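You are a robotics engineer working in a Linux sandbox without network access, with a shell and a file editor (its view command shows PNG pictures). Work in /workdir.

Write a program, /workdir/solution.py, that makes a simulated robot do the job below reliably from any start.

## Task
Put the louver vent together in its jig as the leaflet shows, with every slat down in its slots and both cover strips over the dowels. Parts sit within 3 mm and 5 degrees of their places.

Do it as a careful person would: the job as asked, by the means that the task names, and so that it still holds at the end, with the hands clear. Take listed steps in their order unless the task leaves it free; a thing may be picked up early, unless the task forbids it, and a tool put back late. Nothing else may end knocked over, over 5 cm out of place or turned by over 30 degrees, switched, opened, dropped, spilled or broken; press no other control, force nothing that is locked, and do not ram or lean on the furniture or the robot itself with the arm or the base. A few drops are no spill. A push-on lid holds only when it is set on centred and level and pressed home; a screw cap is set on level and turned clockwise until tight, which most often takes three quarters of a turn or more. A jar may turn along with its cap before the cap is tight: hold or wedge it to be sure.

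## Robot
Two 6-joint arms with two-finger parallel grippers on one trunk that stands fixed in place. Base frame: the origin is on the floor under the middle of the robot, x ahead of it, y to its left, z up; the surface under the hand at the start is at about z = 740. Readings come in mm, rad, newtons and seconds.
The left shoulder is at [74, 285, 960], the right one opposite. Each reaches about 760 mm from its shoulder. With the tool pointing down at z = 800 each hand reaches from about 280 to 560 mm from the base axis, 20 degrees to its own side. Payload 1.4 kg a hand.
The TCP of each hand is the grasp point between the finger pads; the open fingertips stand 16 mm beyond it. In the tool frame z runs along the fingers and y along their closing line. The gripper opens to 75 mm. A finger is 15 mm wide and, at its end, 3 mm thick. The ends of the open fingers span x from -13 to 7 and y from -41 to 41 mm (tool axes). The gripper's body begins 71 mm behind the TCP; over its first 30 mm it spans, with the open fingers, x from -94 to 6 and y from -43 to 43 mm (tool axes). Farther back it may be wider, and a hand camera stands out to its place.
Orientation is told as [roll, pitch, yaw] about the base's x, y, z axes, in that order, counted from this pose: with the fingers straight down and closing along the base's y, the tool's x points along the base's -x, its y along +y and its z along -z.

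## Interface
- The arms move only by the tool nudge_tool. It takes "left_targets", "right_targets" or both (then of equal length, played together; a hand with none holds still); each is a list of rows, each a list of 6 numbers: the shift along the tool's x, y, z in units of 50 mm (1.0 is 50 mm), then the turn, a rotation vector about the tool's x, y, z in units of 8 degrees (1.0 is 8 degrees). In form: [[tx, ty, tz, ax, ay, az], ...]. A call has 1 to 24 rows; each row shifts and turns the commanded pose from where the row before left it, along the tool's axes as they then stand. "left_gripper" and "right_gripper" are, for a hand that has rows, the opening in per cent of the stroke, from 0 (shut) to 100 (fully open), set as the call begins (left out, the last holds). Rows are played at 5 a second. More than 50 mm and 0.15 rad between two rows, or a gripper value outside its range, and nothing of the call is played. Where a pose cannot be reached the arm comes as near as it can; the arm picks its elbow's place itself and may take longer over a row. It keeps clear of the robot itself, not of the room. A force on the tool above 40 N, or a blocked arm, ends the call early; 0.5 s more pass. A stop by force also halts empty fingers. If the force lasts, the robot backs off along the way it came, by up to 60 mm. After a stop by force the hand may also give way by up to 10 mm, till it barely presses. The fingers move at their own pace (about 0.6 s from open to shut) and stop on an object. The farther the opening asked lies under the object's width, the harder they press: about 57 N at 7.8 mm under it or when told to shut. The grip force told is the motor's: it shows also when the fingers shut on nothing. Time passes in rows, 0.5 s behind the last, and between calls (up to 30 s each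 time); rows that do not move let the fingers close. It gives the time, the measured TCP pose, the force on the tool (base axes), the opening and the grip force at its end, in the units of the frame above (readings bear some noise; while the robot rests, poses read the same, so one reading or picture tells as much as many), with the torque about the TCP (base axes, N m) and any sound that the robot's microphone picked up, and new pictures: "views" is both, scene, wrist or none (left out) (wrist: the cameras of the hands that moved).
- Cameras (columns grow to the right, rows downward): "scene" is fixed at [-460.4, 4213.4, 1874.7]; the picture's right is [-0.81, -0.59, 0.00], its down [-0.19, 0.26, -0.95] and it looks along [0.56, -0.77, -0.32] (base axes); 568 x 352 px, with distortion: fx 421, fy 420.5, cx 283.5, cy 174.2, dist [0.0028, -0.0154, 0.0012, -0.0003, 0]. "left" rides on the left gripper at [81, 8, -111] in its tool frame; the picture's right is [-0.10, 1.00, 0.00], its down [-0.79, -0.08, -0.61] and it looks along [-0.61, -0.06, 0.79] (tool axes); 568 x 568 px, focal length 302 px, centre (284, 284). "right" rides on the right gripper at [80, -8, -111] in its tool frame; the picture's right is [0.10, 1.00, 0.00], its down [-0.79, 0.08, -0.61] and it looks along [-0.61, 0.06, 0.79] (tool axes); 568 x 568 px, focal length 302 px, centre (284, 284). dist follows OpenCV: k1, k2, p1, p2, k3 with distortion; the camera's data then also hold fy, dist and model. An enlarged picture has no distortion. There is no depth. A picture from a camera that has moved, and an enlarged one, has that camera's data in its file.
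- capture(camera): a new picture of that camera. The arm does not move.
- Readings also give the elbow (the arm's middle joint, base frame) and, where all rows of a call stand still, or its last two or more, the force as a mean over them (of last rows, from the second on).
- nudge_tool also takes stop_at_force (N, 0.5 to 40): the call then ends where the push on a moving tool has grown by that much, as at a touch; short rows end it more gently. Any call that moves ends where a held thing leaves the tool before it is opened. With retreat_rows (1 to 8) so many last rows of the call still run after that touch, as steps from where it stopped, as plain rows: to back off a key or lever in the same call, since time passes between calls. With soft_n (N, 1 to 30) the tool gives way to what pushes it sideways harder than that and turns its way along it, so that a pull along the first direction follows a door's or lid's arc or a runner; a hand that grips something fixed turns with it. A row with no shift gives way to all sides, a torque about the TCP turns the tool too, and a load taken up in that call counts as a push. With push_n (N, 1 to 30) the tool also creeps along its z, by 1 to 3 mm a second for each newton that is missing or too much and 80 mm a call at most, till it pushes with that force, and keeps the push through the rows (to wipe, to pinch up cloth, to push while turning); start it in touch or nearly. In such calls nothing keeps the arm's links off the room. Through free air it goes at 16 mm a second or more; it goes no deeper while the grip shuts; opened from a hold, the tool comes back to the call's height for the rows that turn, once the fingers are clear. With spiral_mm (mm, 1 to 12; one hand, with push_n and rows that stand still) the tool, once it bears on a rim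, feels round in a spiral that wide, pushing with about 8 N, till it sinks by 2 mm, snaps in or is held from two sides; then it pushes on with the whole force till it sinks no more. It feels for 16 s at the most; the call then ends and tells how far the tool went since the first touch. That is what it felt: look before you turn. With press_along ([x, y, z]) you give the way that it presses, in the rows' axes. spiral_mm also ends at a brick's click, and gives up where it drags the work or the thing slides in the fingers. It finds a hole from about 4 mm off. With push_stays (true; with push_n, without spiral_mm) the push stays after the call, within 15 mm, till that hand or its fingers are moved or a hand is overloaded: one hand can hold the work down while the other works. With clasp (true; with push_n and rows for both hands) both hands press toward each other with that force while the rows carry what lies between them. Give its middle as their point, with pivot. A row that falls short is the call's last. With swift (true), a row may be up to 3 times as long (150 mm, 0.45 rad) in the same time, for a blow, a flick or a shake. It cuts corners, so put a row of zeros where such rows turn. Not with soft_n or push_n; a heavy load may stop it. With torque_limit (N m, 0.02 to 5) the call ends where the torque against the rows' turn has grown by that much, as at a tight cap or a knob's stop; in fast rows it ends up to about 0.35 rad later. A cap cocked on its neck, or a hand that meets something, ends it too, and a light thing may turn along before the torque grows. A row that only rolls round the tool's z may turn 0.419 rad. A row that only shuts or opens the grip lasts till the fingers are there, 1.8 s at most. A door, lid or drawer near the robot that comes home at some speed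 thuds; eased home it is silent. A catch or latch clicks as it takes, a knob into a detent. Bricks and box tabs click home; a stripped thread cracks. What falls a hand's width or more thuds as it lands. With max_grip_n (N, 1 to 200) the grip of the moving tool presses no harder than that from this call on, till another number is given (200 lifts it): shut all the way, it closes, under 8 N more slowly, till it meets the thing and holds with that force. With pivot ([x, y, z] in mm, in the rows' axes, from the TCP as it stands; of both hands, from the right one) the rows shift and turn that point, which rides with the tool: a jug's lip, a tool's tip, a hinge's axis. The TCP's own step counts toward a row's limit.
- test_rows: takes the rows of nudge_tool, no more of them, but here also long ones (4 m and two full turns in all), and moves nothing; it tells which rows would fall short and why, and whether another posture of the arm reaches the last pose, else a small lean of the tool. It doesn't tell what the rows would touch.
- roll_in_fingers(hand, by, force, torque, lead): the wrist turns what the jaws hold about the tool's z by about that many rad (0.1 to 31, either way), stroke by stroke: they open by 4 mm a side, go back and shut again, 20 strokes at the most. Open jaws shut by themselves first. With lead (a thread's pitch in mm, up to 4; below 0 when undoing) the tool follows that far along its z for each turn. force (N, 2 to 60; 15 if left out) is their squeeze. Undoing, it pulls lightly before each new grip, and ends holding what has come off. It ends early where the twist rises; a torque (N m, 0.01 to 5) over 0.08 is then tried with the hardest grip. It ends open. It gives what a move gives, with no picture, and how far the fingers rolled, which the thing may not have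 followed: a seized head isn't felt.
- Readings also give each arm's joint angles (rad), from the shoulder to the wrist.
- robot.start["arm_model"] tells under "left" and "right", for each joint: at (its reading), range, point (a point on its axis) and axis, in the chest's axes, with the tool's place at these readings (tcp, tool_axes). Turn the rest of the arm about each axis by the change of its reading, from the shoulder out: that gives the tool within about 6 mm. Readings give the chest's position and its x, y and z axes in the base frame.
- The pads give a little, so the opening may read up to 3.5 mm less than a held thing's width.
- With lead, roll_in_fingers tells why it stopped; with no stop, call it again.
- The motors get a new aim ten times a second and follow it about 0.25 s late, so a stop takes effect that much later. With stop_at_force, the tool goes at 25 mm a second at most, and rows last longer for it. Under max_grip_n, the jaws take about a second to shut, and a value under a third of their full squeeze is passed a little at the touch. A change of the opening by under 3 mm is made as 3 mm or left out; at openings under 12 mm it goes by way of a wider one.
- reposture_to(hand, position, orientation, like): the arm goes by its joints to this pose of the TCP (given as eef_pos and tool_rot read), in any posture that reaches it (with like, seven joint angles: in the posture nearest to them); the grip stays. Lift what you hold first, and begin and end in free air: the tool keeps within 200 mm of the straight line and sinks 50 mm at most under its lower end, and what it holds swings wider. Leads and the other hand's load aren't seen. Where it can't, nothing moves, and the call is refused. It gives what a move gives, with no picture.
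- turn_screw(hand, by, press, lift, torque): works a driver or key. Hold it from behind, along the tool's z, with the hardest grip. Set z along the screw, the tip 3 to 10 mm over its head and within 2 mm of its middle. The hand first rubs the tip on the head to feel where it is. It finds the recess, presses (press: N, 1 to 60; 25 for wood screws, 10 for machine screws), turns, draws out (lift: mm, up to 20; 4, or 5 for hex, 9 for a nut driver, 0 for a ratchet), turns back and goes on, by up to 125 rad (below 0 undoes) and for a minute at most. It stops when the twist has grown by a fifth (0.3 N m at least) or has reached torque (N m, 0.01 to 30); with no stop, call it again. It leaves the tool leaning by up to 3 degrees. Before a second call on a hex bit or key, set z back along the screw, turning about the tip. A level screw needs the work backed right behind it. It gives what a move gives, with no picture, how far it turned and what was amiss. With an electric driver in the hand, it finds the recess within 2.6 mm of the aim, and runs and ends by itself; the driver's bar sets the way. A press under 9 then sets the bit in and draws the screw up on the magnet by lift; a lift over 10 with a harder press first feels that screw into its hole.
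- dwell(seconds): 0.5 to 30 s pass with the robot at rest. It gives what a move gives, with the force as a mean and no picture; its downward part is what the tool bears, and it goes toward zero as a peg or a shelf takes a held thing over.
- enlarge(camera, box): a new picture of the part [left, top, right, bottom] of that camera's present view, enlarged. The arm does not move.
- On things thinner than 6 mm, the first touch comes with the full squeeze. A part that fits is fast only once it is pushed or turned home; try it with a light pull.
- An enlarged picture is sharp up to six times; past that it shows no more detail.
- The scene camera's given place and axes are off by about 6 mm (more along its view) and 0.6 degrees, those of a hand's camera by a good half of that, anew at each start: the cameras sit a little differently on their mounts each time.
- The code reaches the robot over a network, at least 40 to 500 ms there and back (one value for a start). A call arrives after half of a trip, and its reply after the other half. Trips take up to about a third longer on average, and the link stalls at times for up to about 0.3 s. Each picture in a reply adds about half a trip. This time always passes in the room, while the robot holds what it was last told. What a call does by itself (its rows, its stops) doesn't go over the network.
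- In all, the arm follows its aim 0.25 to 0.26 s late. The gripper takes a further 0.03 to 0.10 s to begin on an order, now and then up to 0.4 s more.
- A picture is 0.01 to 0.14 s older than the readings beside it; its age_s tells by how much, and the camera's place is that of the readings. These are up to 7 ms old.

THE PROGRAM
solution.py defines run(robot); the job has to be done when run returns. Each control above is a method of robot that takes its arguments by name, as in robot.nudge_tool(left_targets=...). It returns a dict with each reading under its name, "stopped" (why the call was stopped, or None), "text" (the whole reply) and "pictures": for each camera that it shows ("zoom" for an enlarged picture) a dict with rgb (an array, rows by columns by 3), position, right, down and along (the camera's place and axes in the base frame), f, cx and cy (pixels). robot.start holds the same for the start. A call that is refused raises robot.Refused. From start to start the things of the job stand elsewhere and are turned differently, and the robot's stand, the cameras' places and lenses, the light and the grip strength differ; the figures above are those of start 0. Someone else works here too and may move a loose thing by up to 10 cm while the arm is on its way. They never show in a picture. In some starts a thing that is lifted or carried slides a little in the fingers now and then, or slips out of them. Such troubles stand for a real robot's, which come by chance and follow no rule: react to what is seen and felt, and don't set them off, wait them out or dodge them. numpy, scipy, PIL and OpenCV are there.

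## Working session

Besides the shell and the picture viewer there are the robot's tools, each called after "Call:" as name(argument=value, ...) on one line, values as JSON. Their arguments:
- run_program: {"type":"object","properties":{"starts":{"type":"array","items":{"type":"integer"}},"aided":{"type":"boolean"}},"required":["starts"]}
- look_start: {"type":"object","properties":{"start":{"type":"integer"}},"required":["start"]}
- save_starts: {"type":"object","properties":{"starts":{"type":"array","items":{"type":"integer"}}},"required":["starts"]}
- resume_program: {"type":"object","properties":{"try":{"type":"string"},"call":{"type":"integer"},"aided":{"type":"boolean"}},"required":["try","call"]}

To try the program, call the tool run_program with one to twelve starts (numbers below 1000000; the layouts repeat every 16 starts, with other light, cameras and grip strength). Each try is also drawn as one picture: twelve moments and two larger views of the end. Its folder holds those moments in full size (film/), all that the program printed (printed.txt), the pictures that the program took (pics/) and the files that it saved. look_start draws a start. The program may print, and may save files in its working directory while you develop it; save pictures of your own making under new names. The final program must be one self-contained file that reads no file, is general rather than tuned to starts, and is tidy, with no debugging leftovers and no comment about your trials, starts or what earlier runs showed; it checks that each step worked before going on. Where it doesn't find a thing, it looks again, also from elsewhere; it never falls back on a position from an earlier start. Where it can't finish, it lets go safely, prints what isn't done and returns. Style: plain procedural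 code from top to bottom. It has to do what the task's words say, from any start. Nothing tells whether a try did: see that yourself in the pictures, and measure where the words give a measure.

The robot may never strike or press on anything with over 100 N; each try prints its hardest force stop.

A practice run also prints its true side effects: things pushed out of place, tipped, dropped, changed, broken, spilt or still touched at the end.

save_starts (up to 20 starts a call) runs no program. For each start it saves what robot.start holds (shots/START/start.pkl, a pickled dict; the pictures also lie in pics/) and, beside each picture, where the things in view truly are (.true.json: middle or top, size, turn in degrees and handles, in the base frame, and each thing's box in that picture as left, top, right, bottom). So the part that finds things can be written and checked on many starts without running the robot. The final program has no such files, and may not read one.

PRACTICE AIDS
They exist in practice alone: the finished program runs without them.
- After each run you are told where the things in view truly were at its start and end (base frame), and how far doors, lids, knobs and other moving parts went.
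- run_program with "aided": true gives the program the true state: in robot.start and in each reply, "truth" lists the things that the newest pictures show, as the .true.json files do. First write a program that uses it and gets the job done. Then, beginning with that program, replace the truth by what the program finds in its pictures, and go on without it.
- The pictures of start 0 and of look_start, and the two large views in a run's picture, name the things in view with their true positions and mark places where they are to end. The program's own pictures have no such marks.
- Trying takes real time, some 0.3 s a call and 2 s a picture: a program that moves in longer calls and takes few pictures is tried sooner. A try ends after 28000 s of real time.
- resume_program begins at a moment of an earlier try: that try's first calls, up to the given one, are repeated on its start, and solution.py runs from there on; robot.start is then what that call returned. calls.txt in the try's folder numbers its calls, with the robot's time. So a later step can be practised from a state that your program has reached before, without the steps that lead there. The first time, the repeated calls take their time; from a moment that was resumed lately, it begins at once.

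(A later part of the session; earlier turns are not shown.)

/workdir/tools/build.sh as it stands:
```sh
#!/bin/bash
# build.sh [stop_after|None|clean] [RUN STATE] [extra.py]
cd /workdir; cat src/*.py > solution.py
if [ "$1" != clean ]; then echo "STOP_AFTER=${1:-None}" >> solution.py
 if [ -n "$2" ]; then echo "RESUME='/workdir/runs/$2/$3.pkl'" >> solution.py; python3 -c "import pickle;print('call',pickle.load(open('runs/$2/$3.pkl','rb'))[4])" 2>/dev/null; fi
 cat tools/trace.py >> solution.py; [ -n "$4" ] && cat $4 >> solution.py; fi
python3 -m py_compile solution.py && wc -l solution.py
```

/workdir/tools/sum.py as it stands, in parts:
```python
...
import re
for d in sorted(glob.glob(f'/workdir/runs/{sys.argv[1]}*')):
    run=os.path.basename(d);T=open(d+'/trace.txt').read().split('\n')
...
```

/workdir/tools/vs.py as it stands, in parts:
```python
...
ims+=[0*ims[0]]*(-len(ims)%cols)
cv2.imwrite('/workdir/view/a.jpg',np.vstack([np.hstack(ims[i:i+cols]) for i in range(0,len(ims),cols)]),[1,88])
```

View /workdir/runs/029_start1005/film.png

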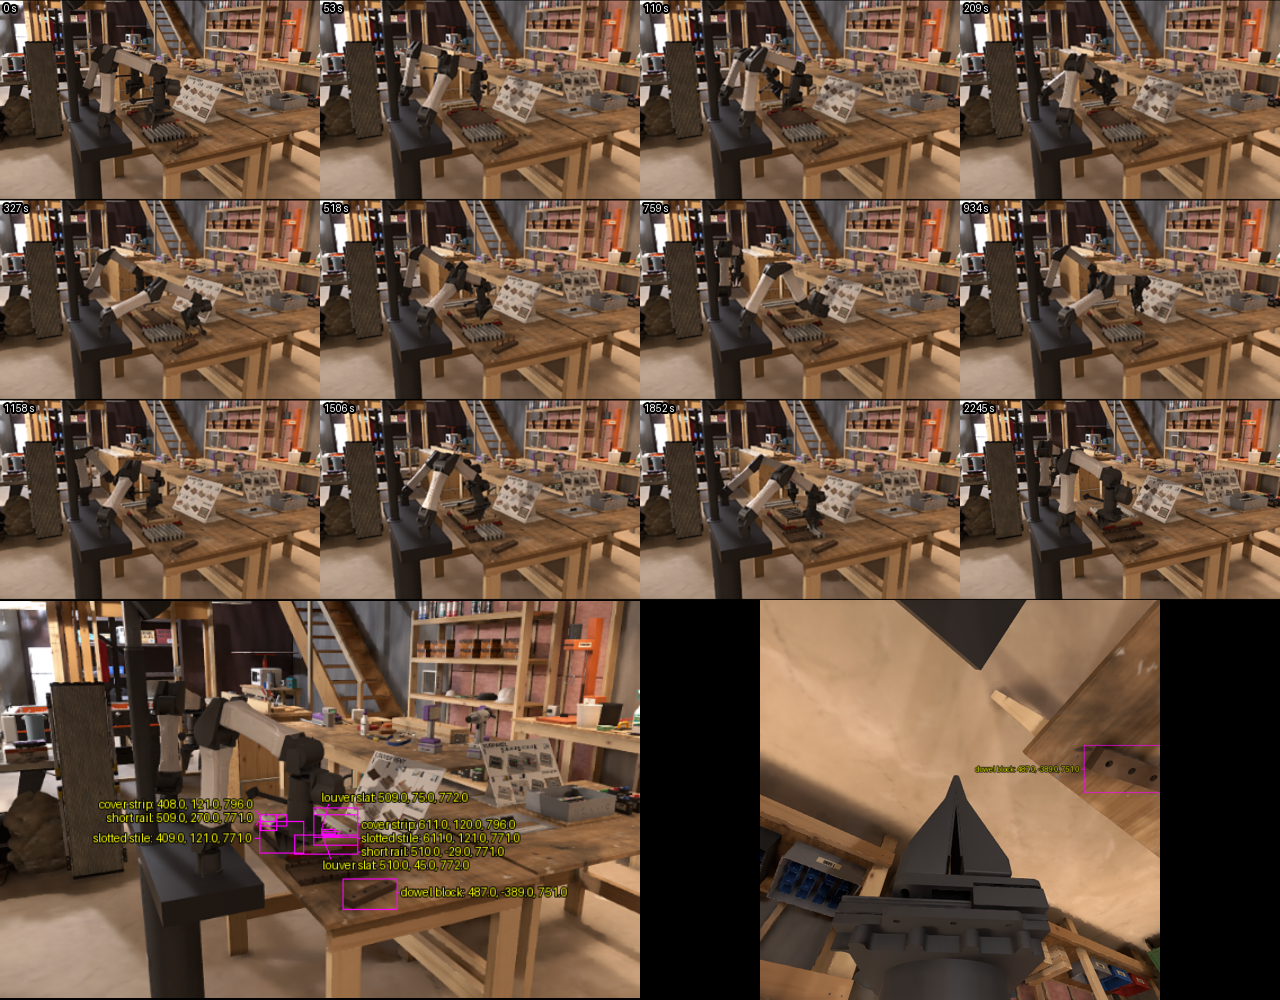

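```bash
cd /workdir && cat > tools/lastpics.py <<'E'
# lastpics.py RUNPREFIX from to : the last full hand views of each try, side by side
import sys,glob,os,cv2,numpy as np
rows=[]
for r in sorted(glob.glob(f'runs/{sys.argv[1]}*'))[int(sys.argv[2]):int(sys.argv[3])]:
    f=sorted((p for p in glob.glob(r+'/pics/*.png') if p.endswith(('left.png','right.png'))),key=lambda p:int(os.path.basename(p).split('_')[0]))[-2:]
    ims=[]
    for p in f:
        im=cv2.imread(p)[:420][::-1,::-1];im=(255*(im/255.)**.75).astype(np.uint8).copy();cv2.putText(im,r[-4:]+' '+os.path.basename(p),(4,16),0,.55,(0,255,255),2);ims.append(im)
    rows.append(np.vstack(ims))
n=3;rows+=[0*rows[0]]*(-len(rows)%n)
cv2.imwrite('view/a.jpg',np.vstack([np.hstack(rows[i:i+n]) for i in range(0,len(rows),n)]),[1,88])
E
python3 tools/lastpics.py 029 0 6; cp view/a.jpg view/b.jpg; python3 tools/lastpics.py 029 6 12
```

```text
(no output)
```

View /workdir/view/b.jpg

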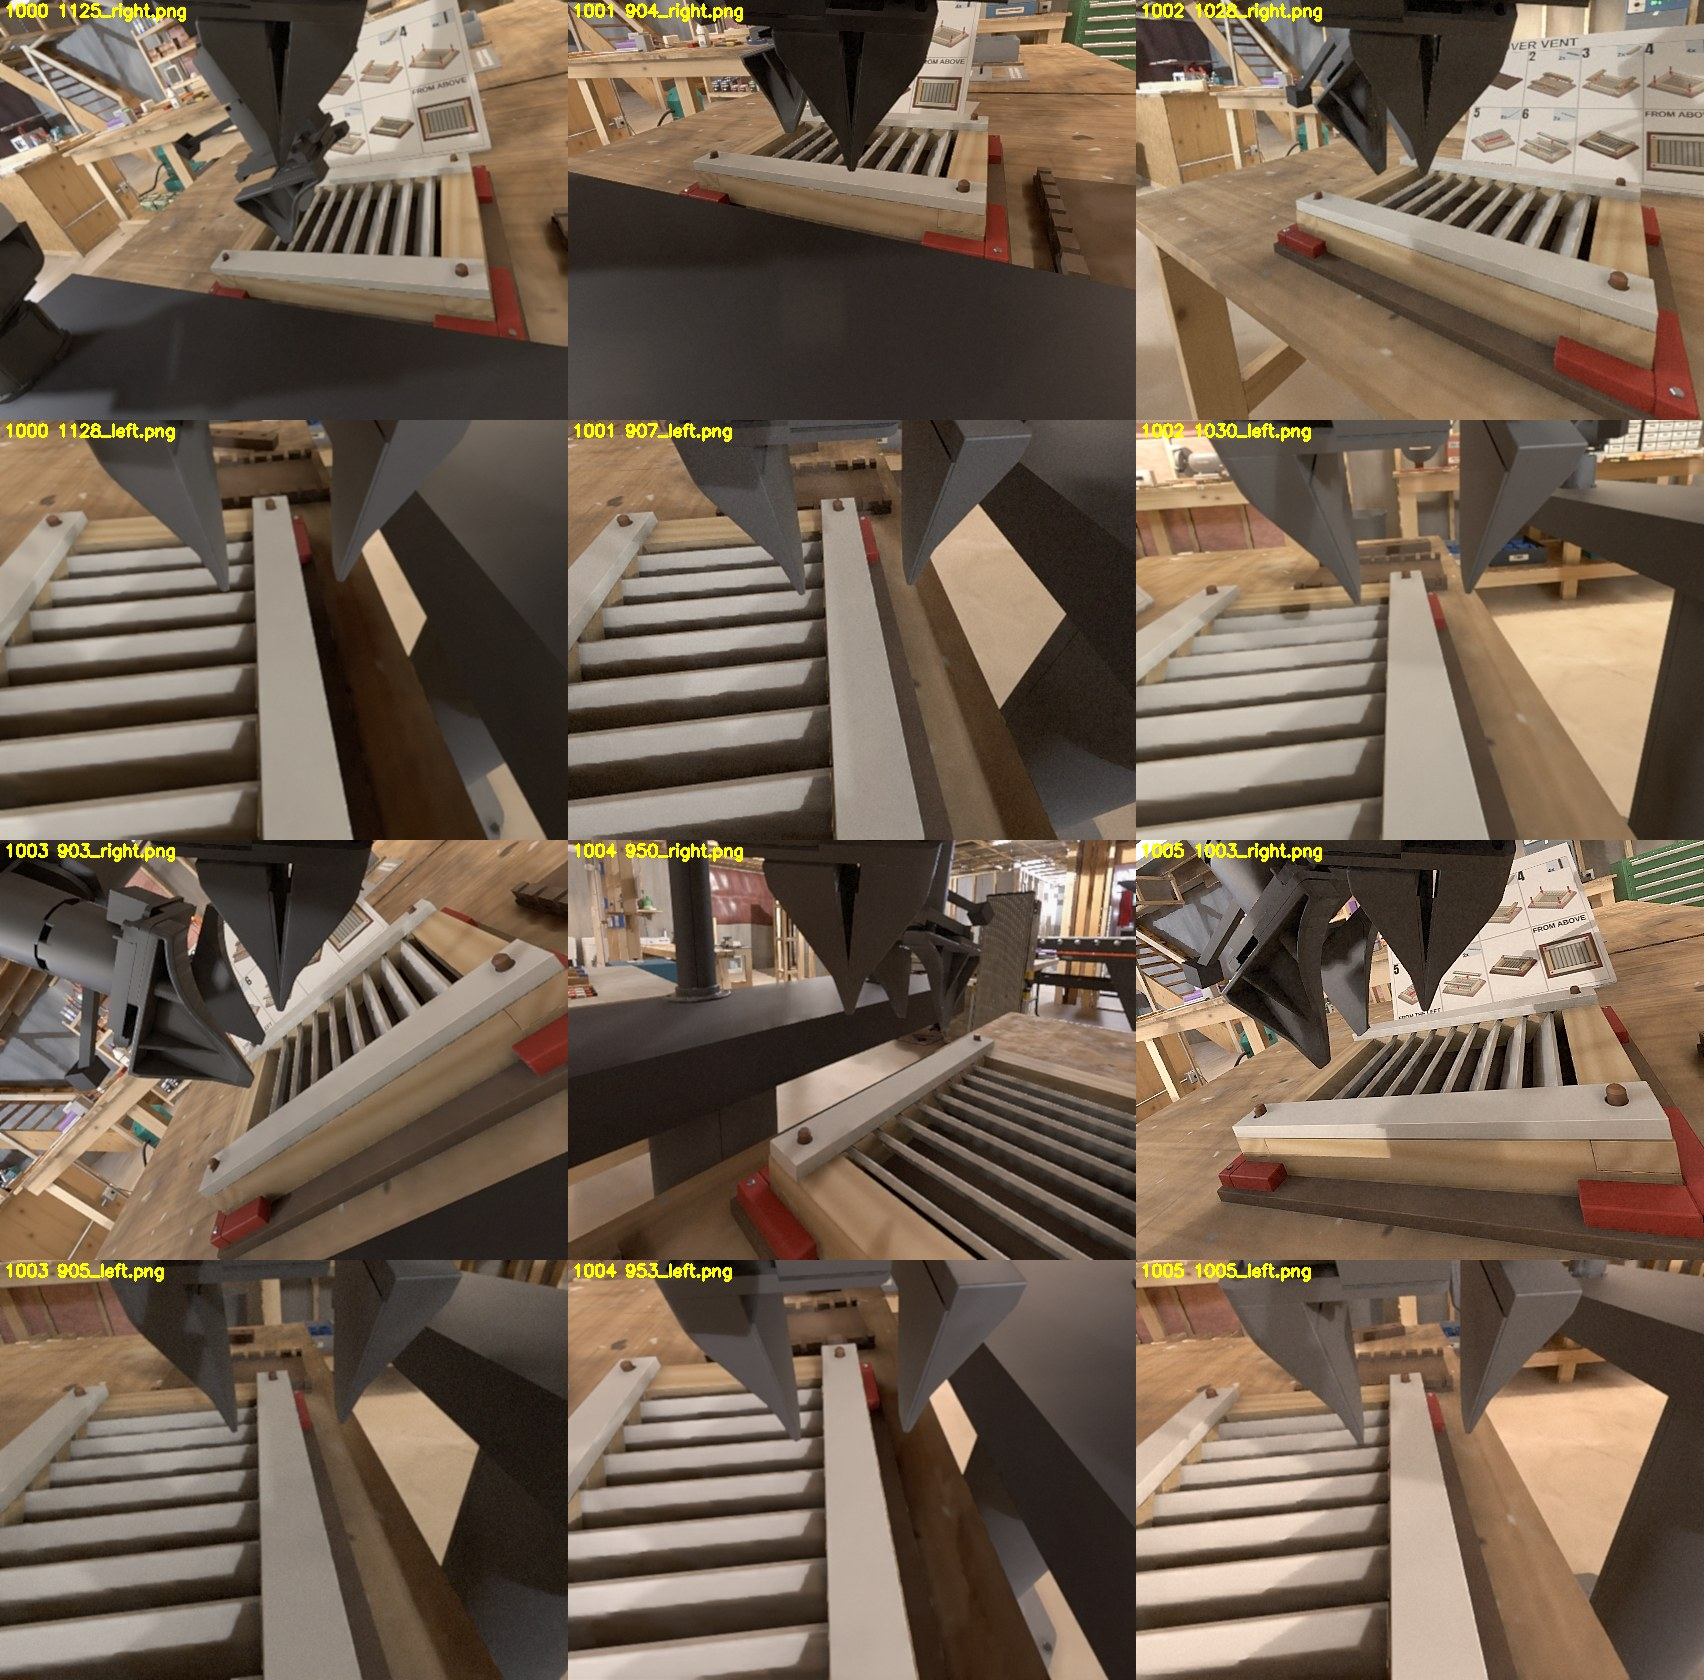

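View /workdir/view/a.jpg

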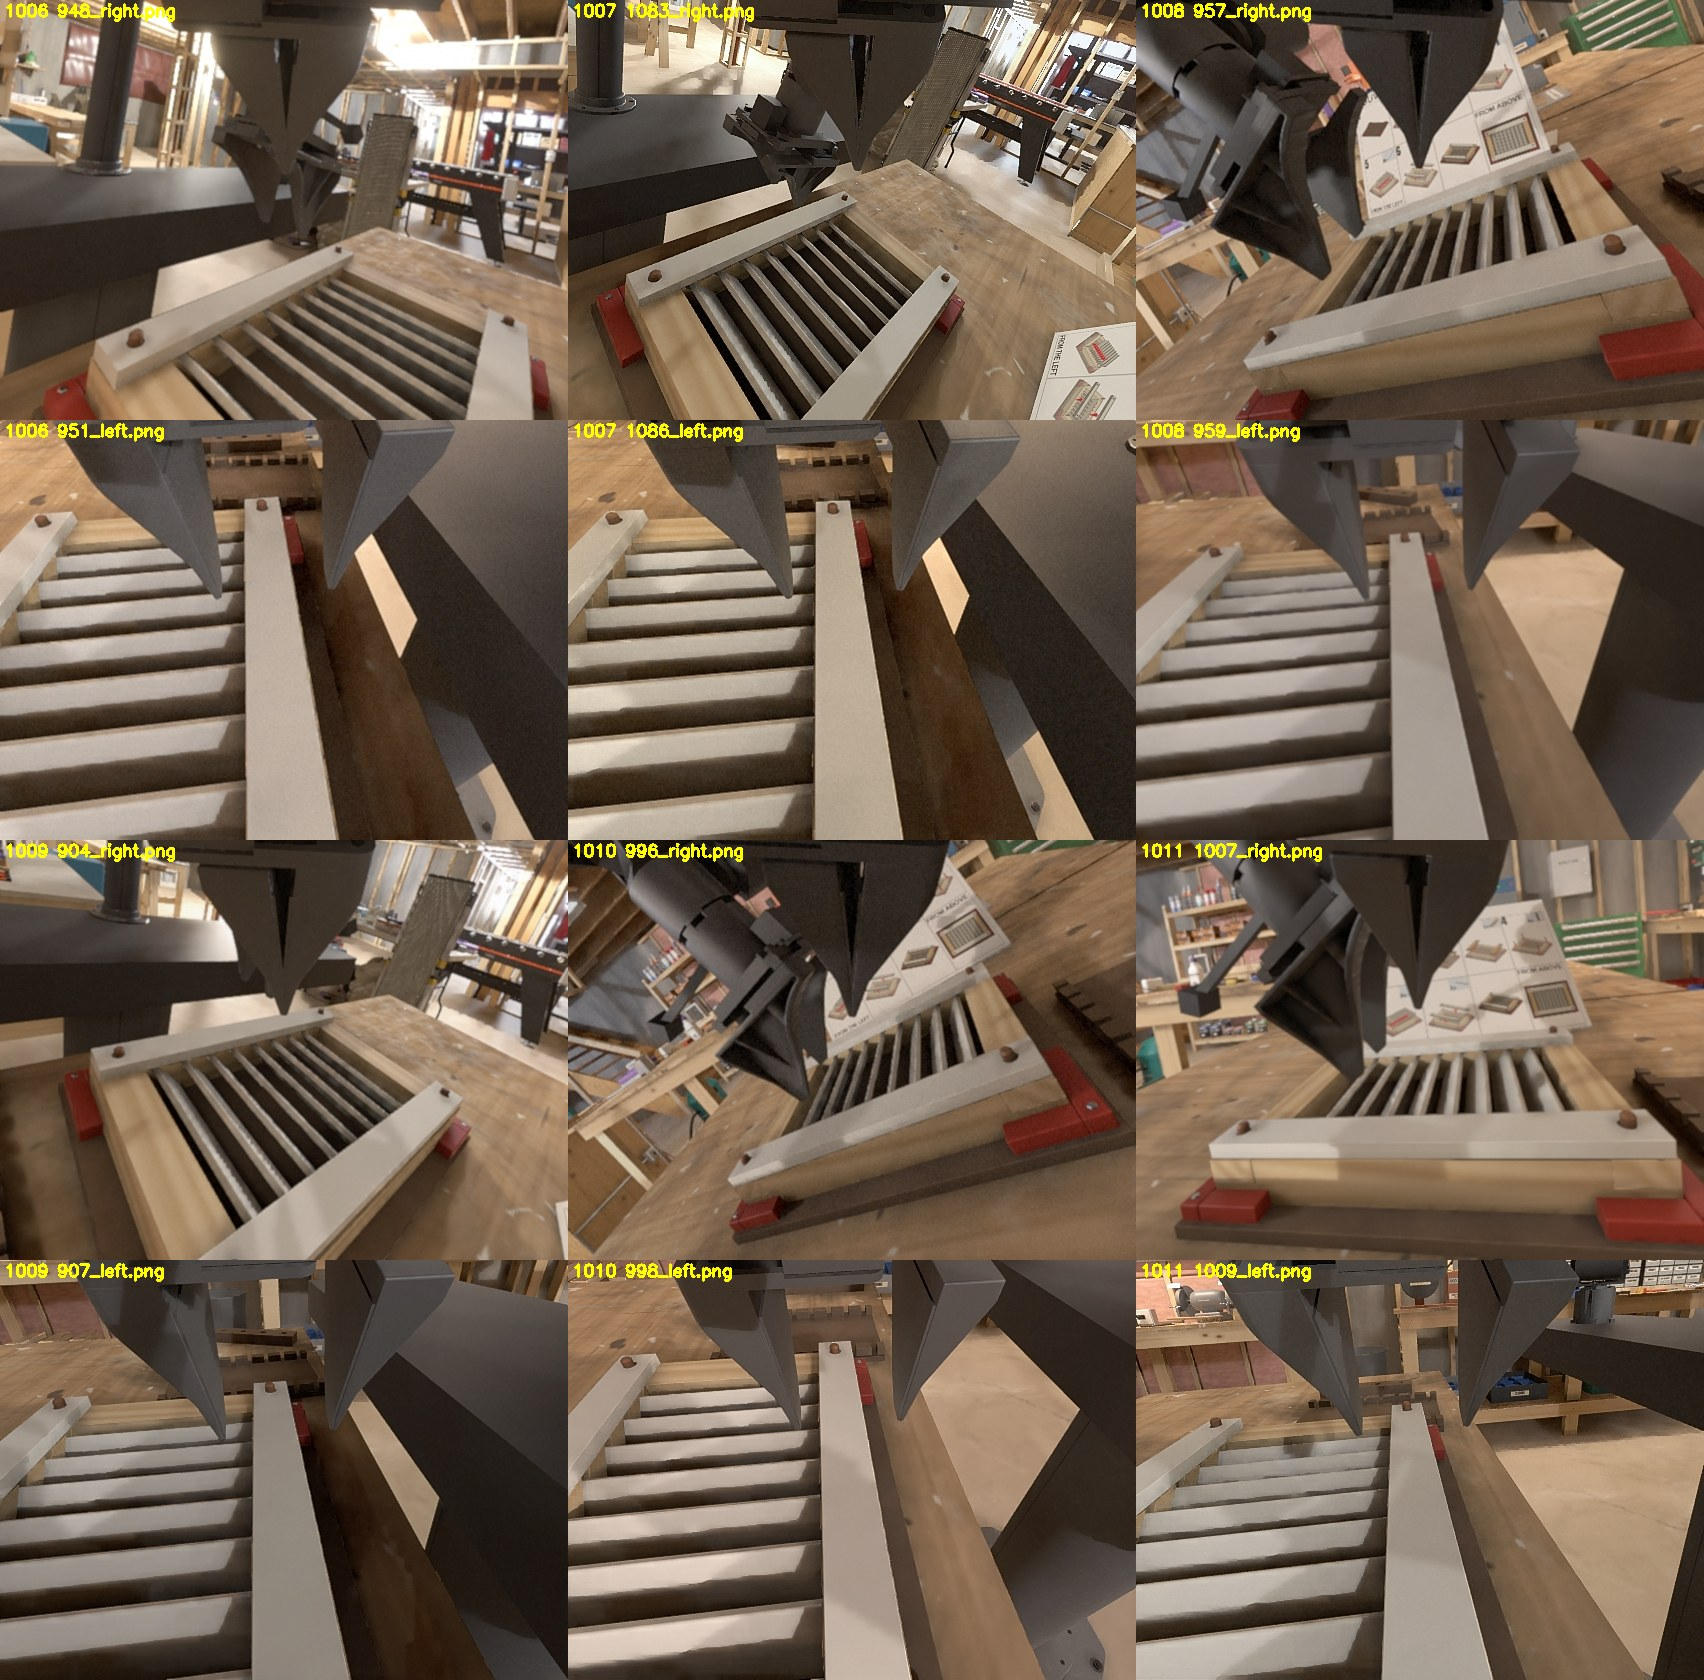

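```bash
cd /workdir && cat > tools/pattern.py <<'E'
# pattern.py RUNPREFIX : where a clean try searched for a lost part (capture, dwell, dwell), and picture names there
import sys,glob,re,os
for r in sorted(glob.glob(f'runs/{sys.argv[1]}*')):
    L=[l.split() for l in open(r+'/calls.txt')];L=[l for l in L if l[0].isdigit()];s=''.join(l[3][0] for l in L)
    f=sorted((p for p in glob.glob(r+'/pics/*.png') if not p.endswith('scene.png')),key=lambda p:int(os.path.basename(p).split('_')[0]))
    f=[p for p in f if not os.path.basename(p).startswith('000')];shots=[k for k,c in enumerate(s) if c in 'ce']
    o=[(m.start()+1,L[m.start()][1],os.path.basename(f[shots.index(m.start())]) if len(f)==len(shots) else '?') for m in re.finditer('cdd',s)]
    print(r[-4:],len(s),len(f),len(shots),o[1:])
E
python3 tools/pattern.py 029; python3 - <<'E'
import cv2
im=cv2.imread('/workdir/runs/029_start1005/pics/1003_right.png')[:420][::-1,::-1][130:330,130:500]
cv2.imwrite('/workdir/view/a.jpg',cv2.resize(im,None,fx=3,fy=3,interpolation=cv2.INTER_CUBIC))
E
ls runs/029_start1000/pics | sort -n | head -30 | tr '\n' ' '; cat runs/029_start1000/pics/1125_right.json | head -c 900
```

```text
1000 1063 248 248 [(107, '212.6', '134_left.png'), (279, '597.0', '324_left.png'), (968, '2216.9', '1037_left.png')]
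1001 846 204 204 []
1002 968 244 244 []
1003 845 196 196 []
1004 892 199 199 []
1005 943 230 230 []
1006 888 211 211 [(559, '1523.5', '620_right.png')]
1007 1024 227 227 [(100, '210.7', '125_left.png'), (289, '656.1', '334_right.png'), (303, '672.1', '348_left.png'), (820, '1851.4', '884_right.png'), (844, '1908.5', '909_right.png')]
1008 900 215 215 []
1009 851 195 195 []
1010 936 209 209 []
1011 948 217 217 []
000_left.json 000_left.png 000_right.json 000_right.png 000_scene.json 000_scene.png 003_left.json 003_left.png 007_left.json 007_left.png 011_left.json 011_left.png 016_left.json 016_left.png 021_left.json 021_left.png 025_left.json 025_left.png 029_left.json 029_left.png 033_right.json 033_right.png 036_right.json 036_right.png 040_right.json 040_right.png 044_right.json 044_right.png 048_right.json 048_right.png {"position": [31.9, -108.1, 1063.7], "right": [-0.3916, 0.8432, 0.3683], "down": [0.4529, -0.1718, 0.8749], "along": [0.801, 0.5095, -0.3146], "f": 301.9, "cx": 284.0, "cy": 284.0, "age_s": 0.031}
```

View /workdir/view/a.jpg

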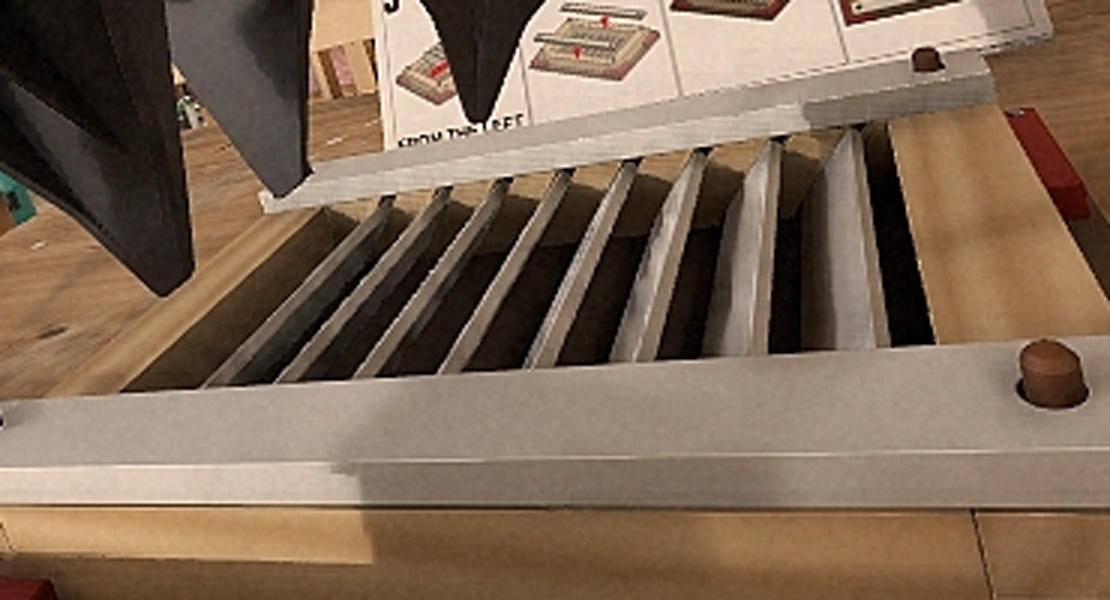

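```bash
cd /workdir && cat > tools/around.py <<'E'
# around.py RUN picnumber before after ... : the hand pictures round a moment
import sys,glob,os,cv2,numpy as np
rows=[]
for a in sys.argv[1:]:
    run,n,b,c=a.split(',');f=sorted((p for p in glob.glob(f'runs/{run}/pics/*.png') if p.endswith(('left.png','right.png'))),key=lambda p:int(os.path.basename(p).split('_')[0]))
    k=[int(os.path.basename(p).split('_')[0]) for p in f].index(int(n));ims=[]
    for p in f[k-int(b):k+int(c)+1]:
        im=cv2.resize(cv2.imread(p)[:420][::-1,::-1],None,fx=.55,fy=.55,interpolation=cv2.INTER_AREA);im=(255*(im/255.)**.75).astype(np.uint8).copy();cv2.putText(im,run[-4:]+' '+os.path.basename(p)[:-4],(4,14),0,.5,(0,255,255),2);ims.append(im)
    rows.append(np.hstack(ims))
cv2.imwrite('view/a.jpg',np.vstack(rows),[1,88])
E
python3 tools/around.py 029_start1000,134,5,0 029_start1000,324,5,0 029_start1000,1037,5,0 029_start1006,620,5,0 029_start1007,125,5,0 029_start1007,348,5,0 029_start1007,884,5,0 029_start1007,909,5,0
```

```text
(no output)
```

View /workdir/view/a.jpg

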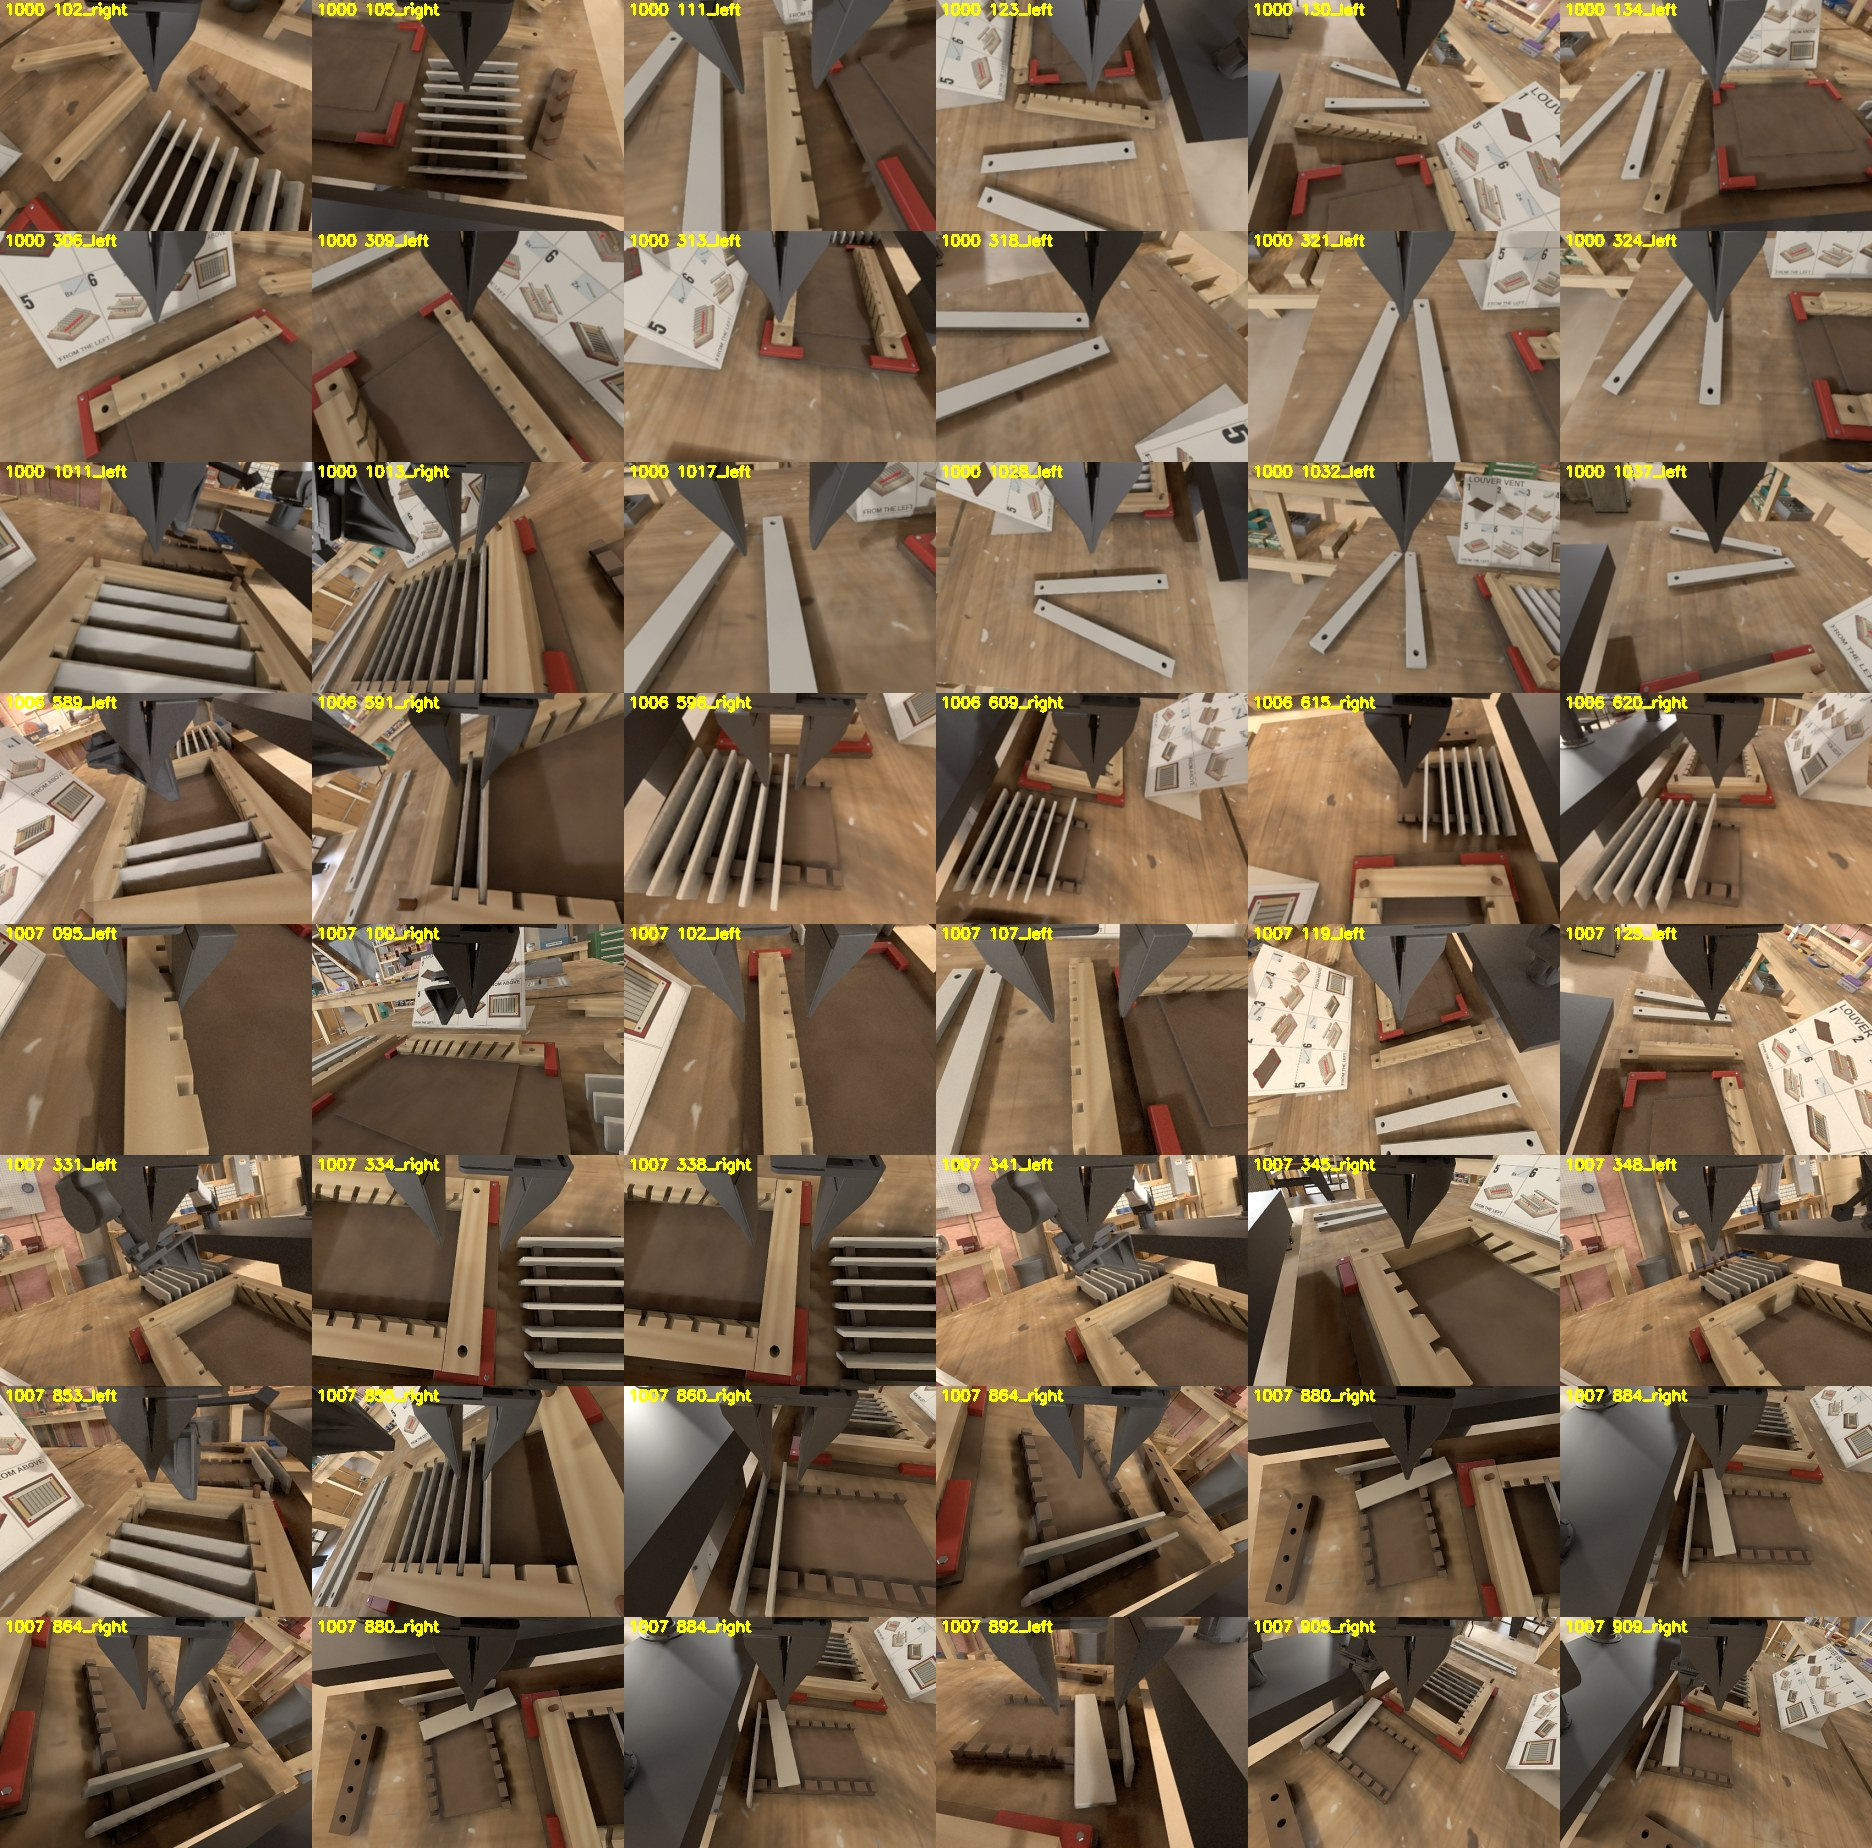

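```bash
cd /workdir && ls runs/029_start1000/pics/*.png | xargs -n1 basename | sort -n | awk -F_ '$1>134 && $1<400' | tr '\n' ' '; python3 - <<'E'
import glob,os,cv2,numpy as np
f=sorted((p for p in glob.glob('/workdir/runs/029_start1000/pics/*.png') if p.endswith(('left.png','right.png'))),key=lambda p:int(os.path.basename(p).split('_')[0]))
f=[p for p in f if 134<int(os.path.basename(p).split('_')[0])][:48];ims=[]
for p in f:
    im=cv2.resize(cv2.imread(p)[:420][::-1,::-1],None,fx=.55,fy=.55,interpolation=cv2.INTER_AREA);im=(255*(im/255.)**.75).astype(np.uint8).copy();cv2.putText(im,os.path.basename(p)[:-4],(4,14),0,.5,(0,255,255),2);ims.append(im)
cv2.imwrite('/workdir/view/a.jpg',np.vstack([np.hstack(ims[i:i+6]) for i in range(0,48,6)]),[1,88])
E
```

```text
141_left.png 151_left.png 160_right.png 161_zoom.png 163_left.png 174_right.png 175_zoom.png 177_left.png 181_right.png 182_zoom.png 184_left.png 189_left.png 190_zoom.png 201_left.png 214_right.png 215_zoom.png 217_left.png 225_right.png 226_zoom.png 228_left.png 232_right.png 233_zoom.png 235_left.png 243_left.png 246_left.png 262_right.png 266_right.png 270_right.png 276_left.png 283_right.png 286_right.png 289_right.png 292_right.png 295_right.png 298_right.png 303_left.png 306_left.png 309_left.png 313_left.png 318_left.png 321_left.png 324_left.png 330_right.png 338_right.png 345_left.png 358_left.png 359_zoom.png 362_left.png 363_zoom.png 373_left.png 383_right.png 384_zoom.png 386_left.png 397_right.png 398_zoom.png 
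```

View /workdir/view/a.jpg

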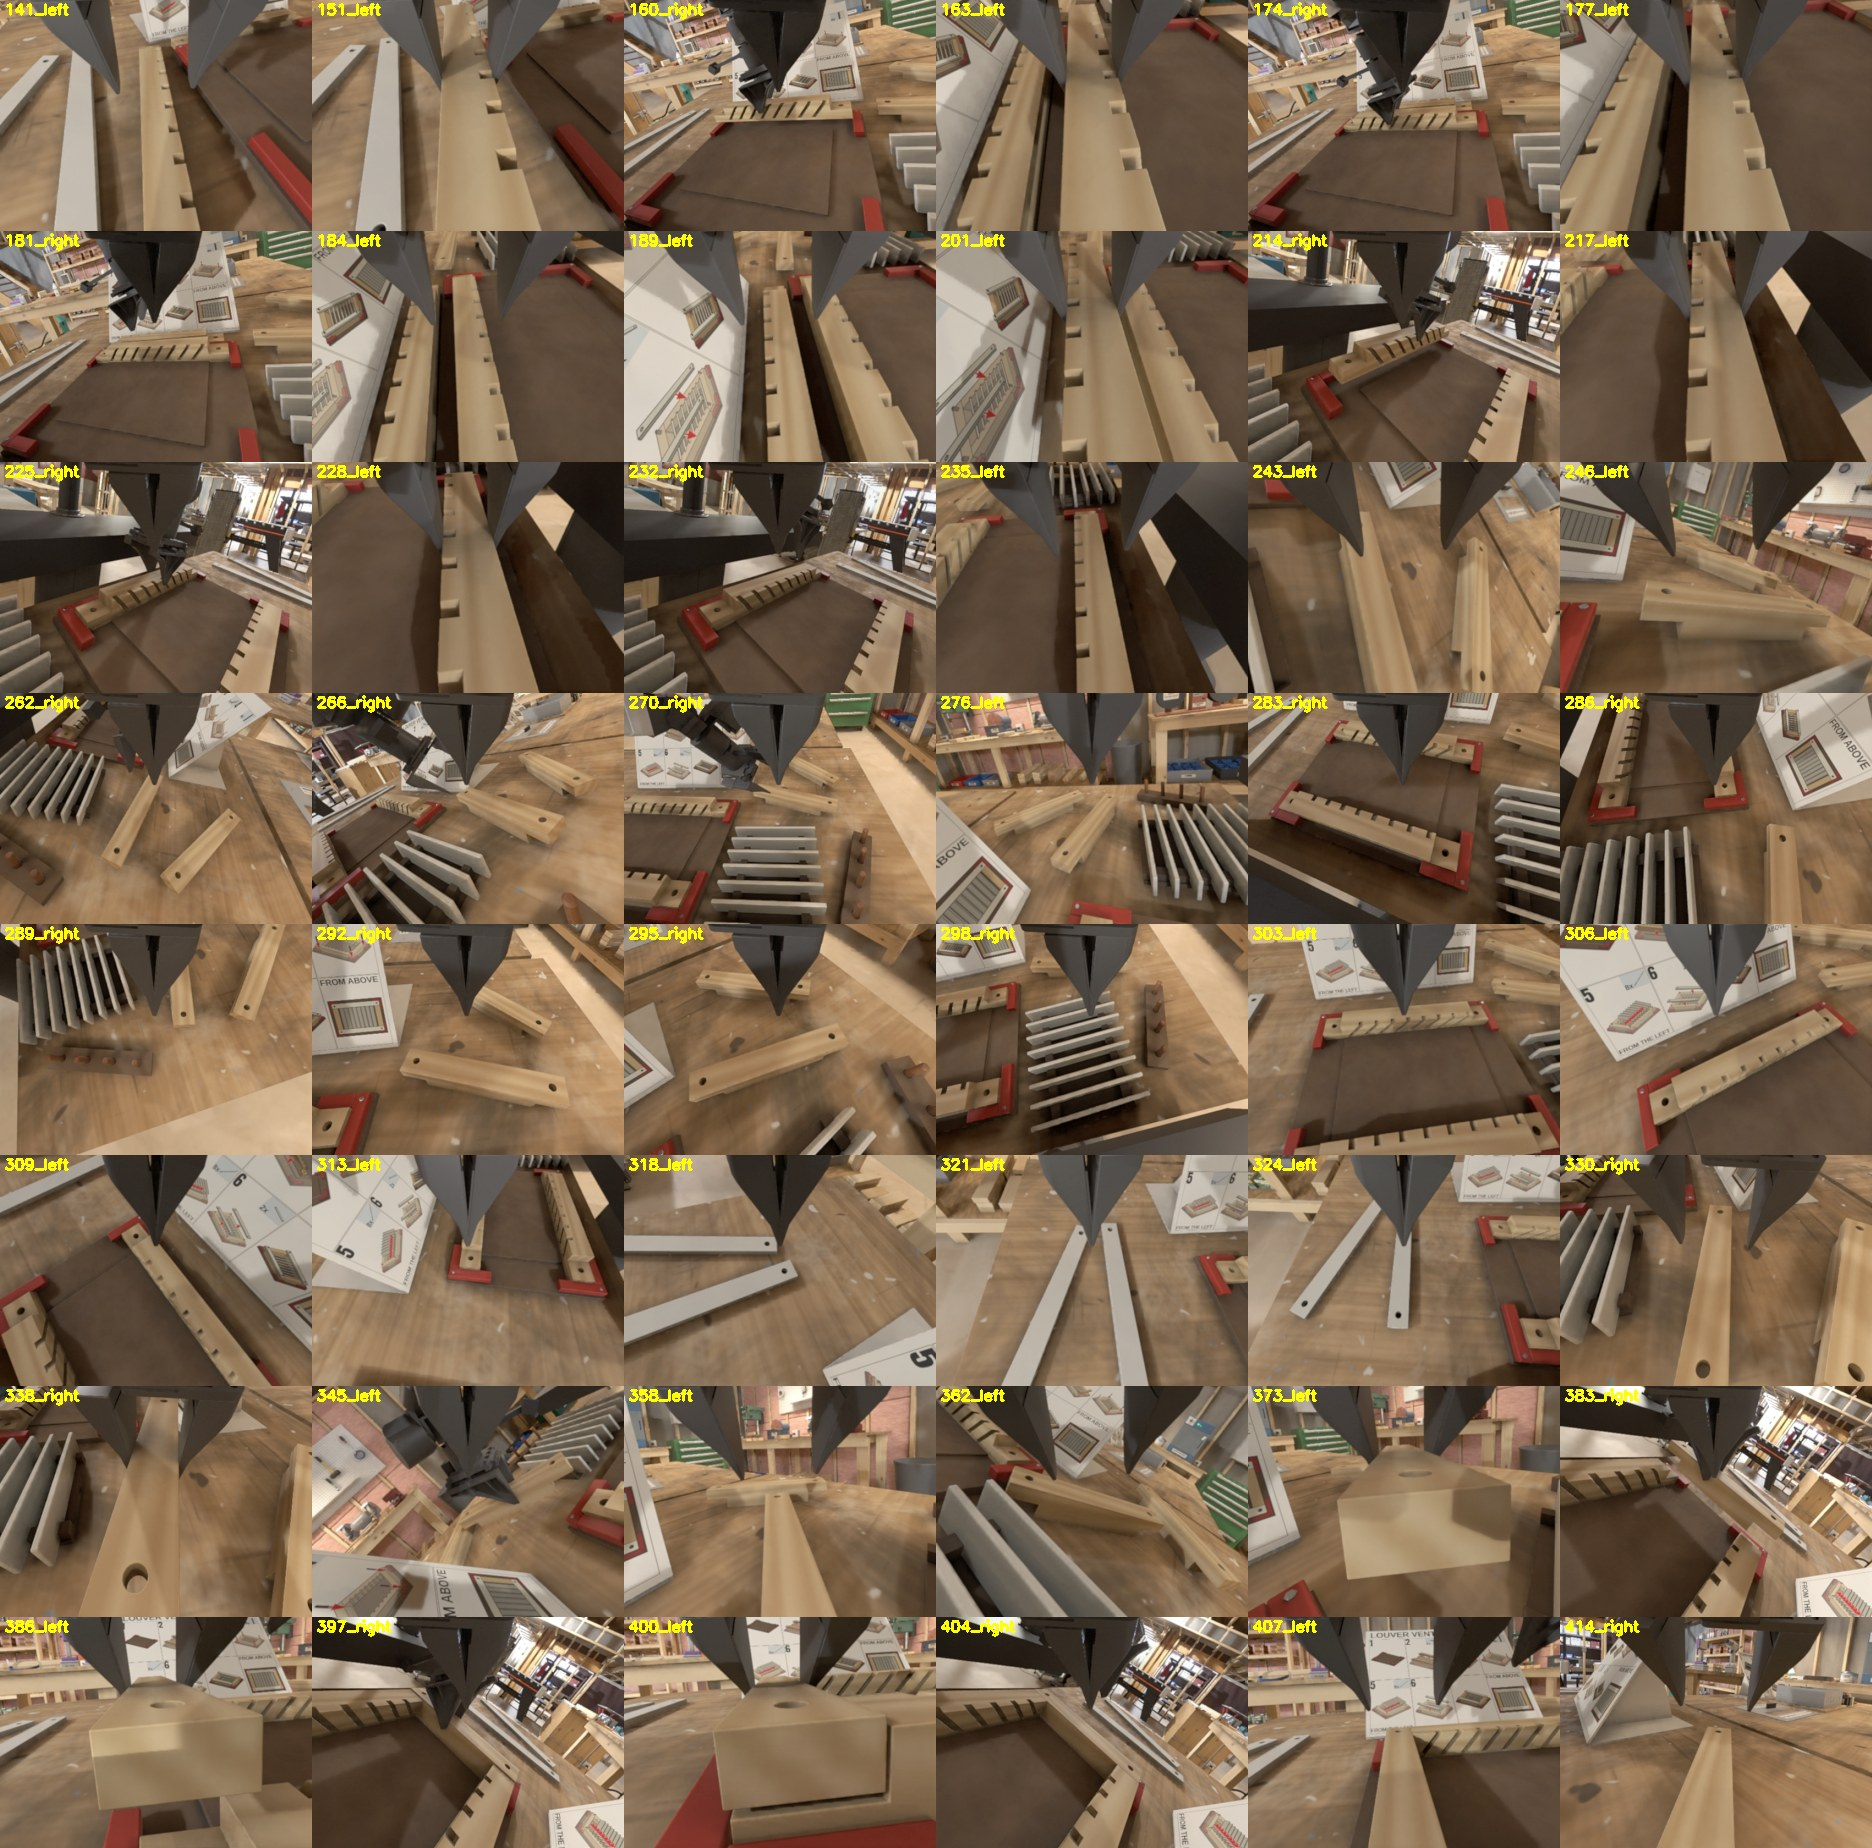

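```bash
cd /workdir && tools/build.sh None
```

```text
2534 solution.py
```

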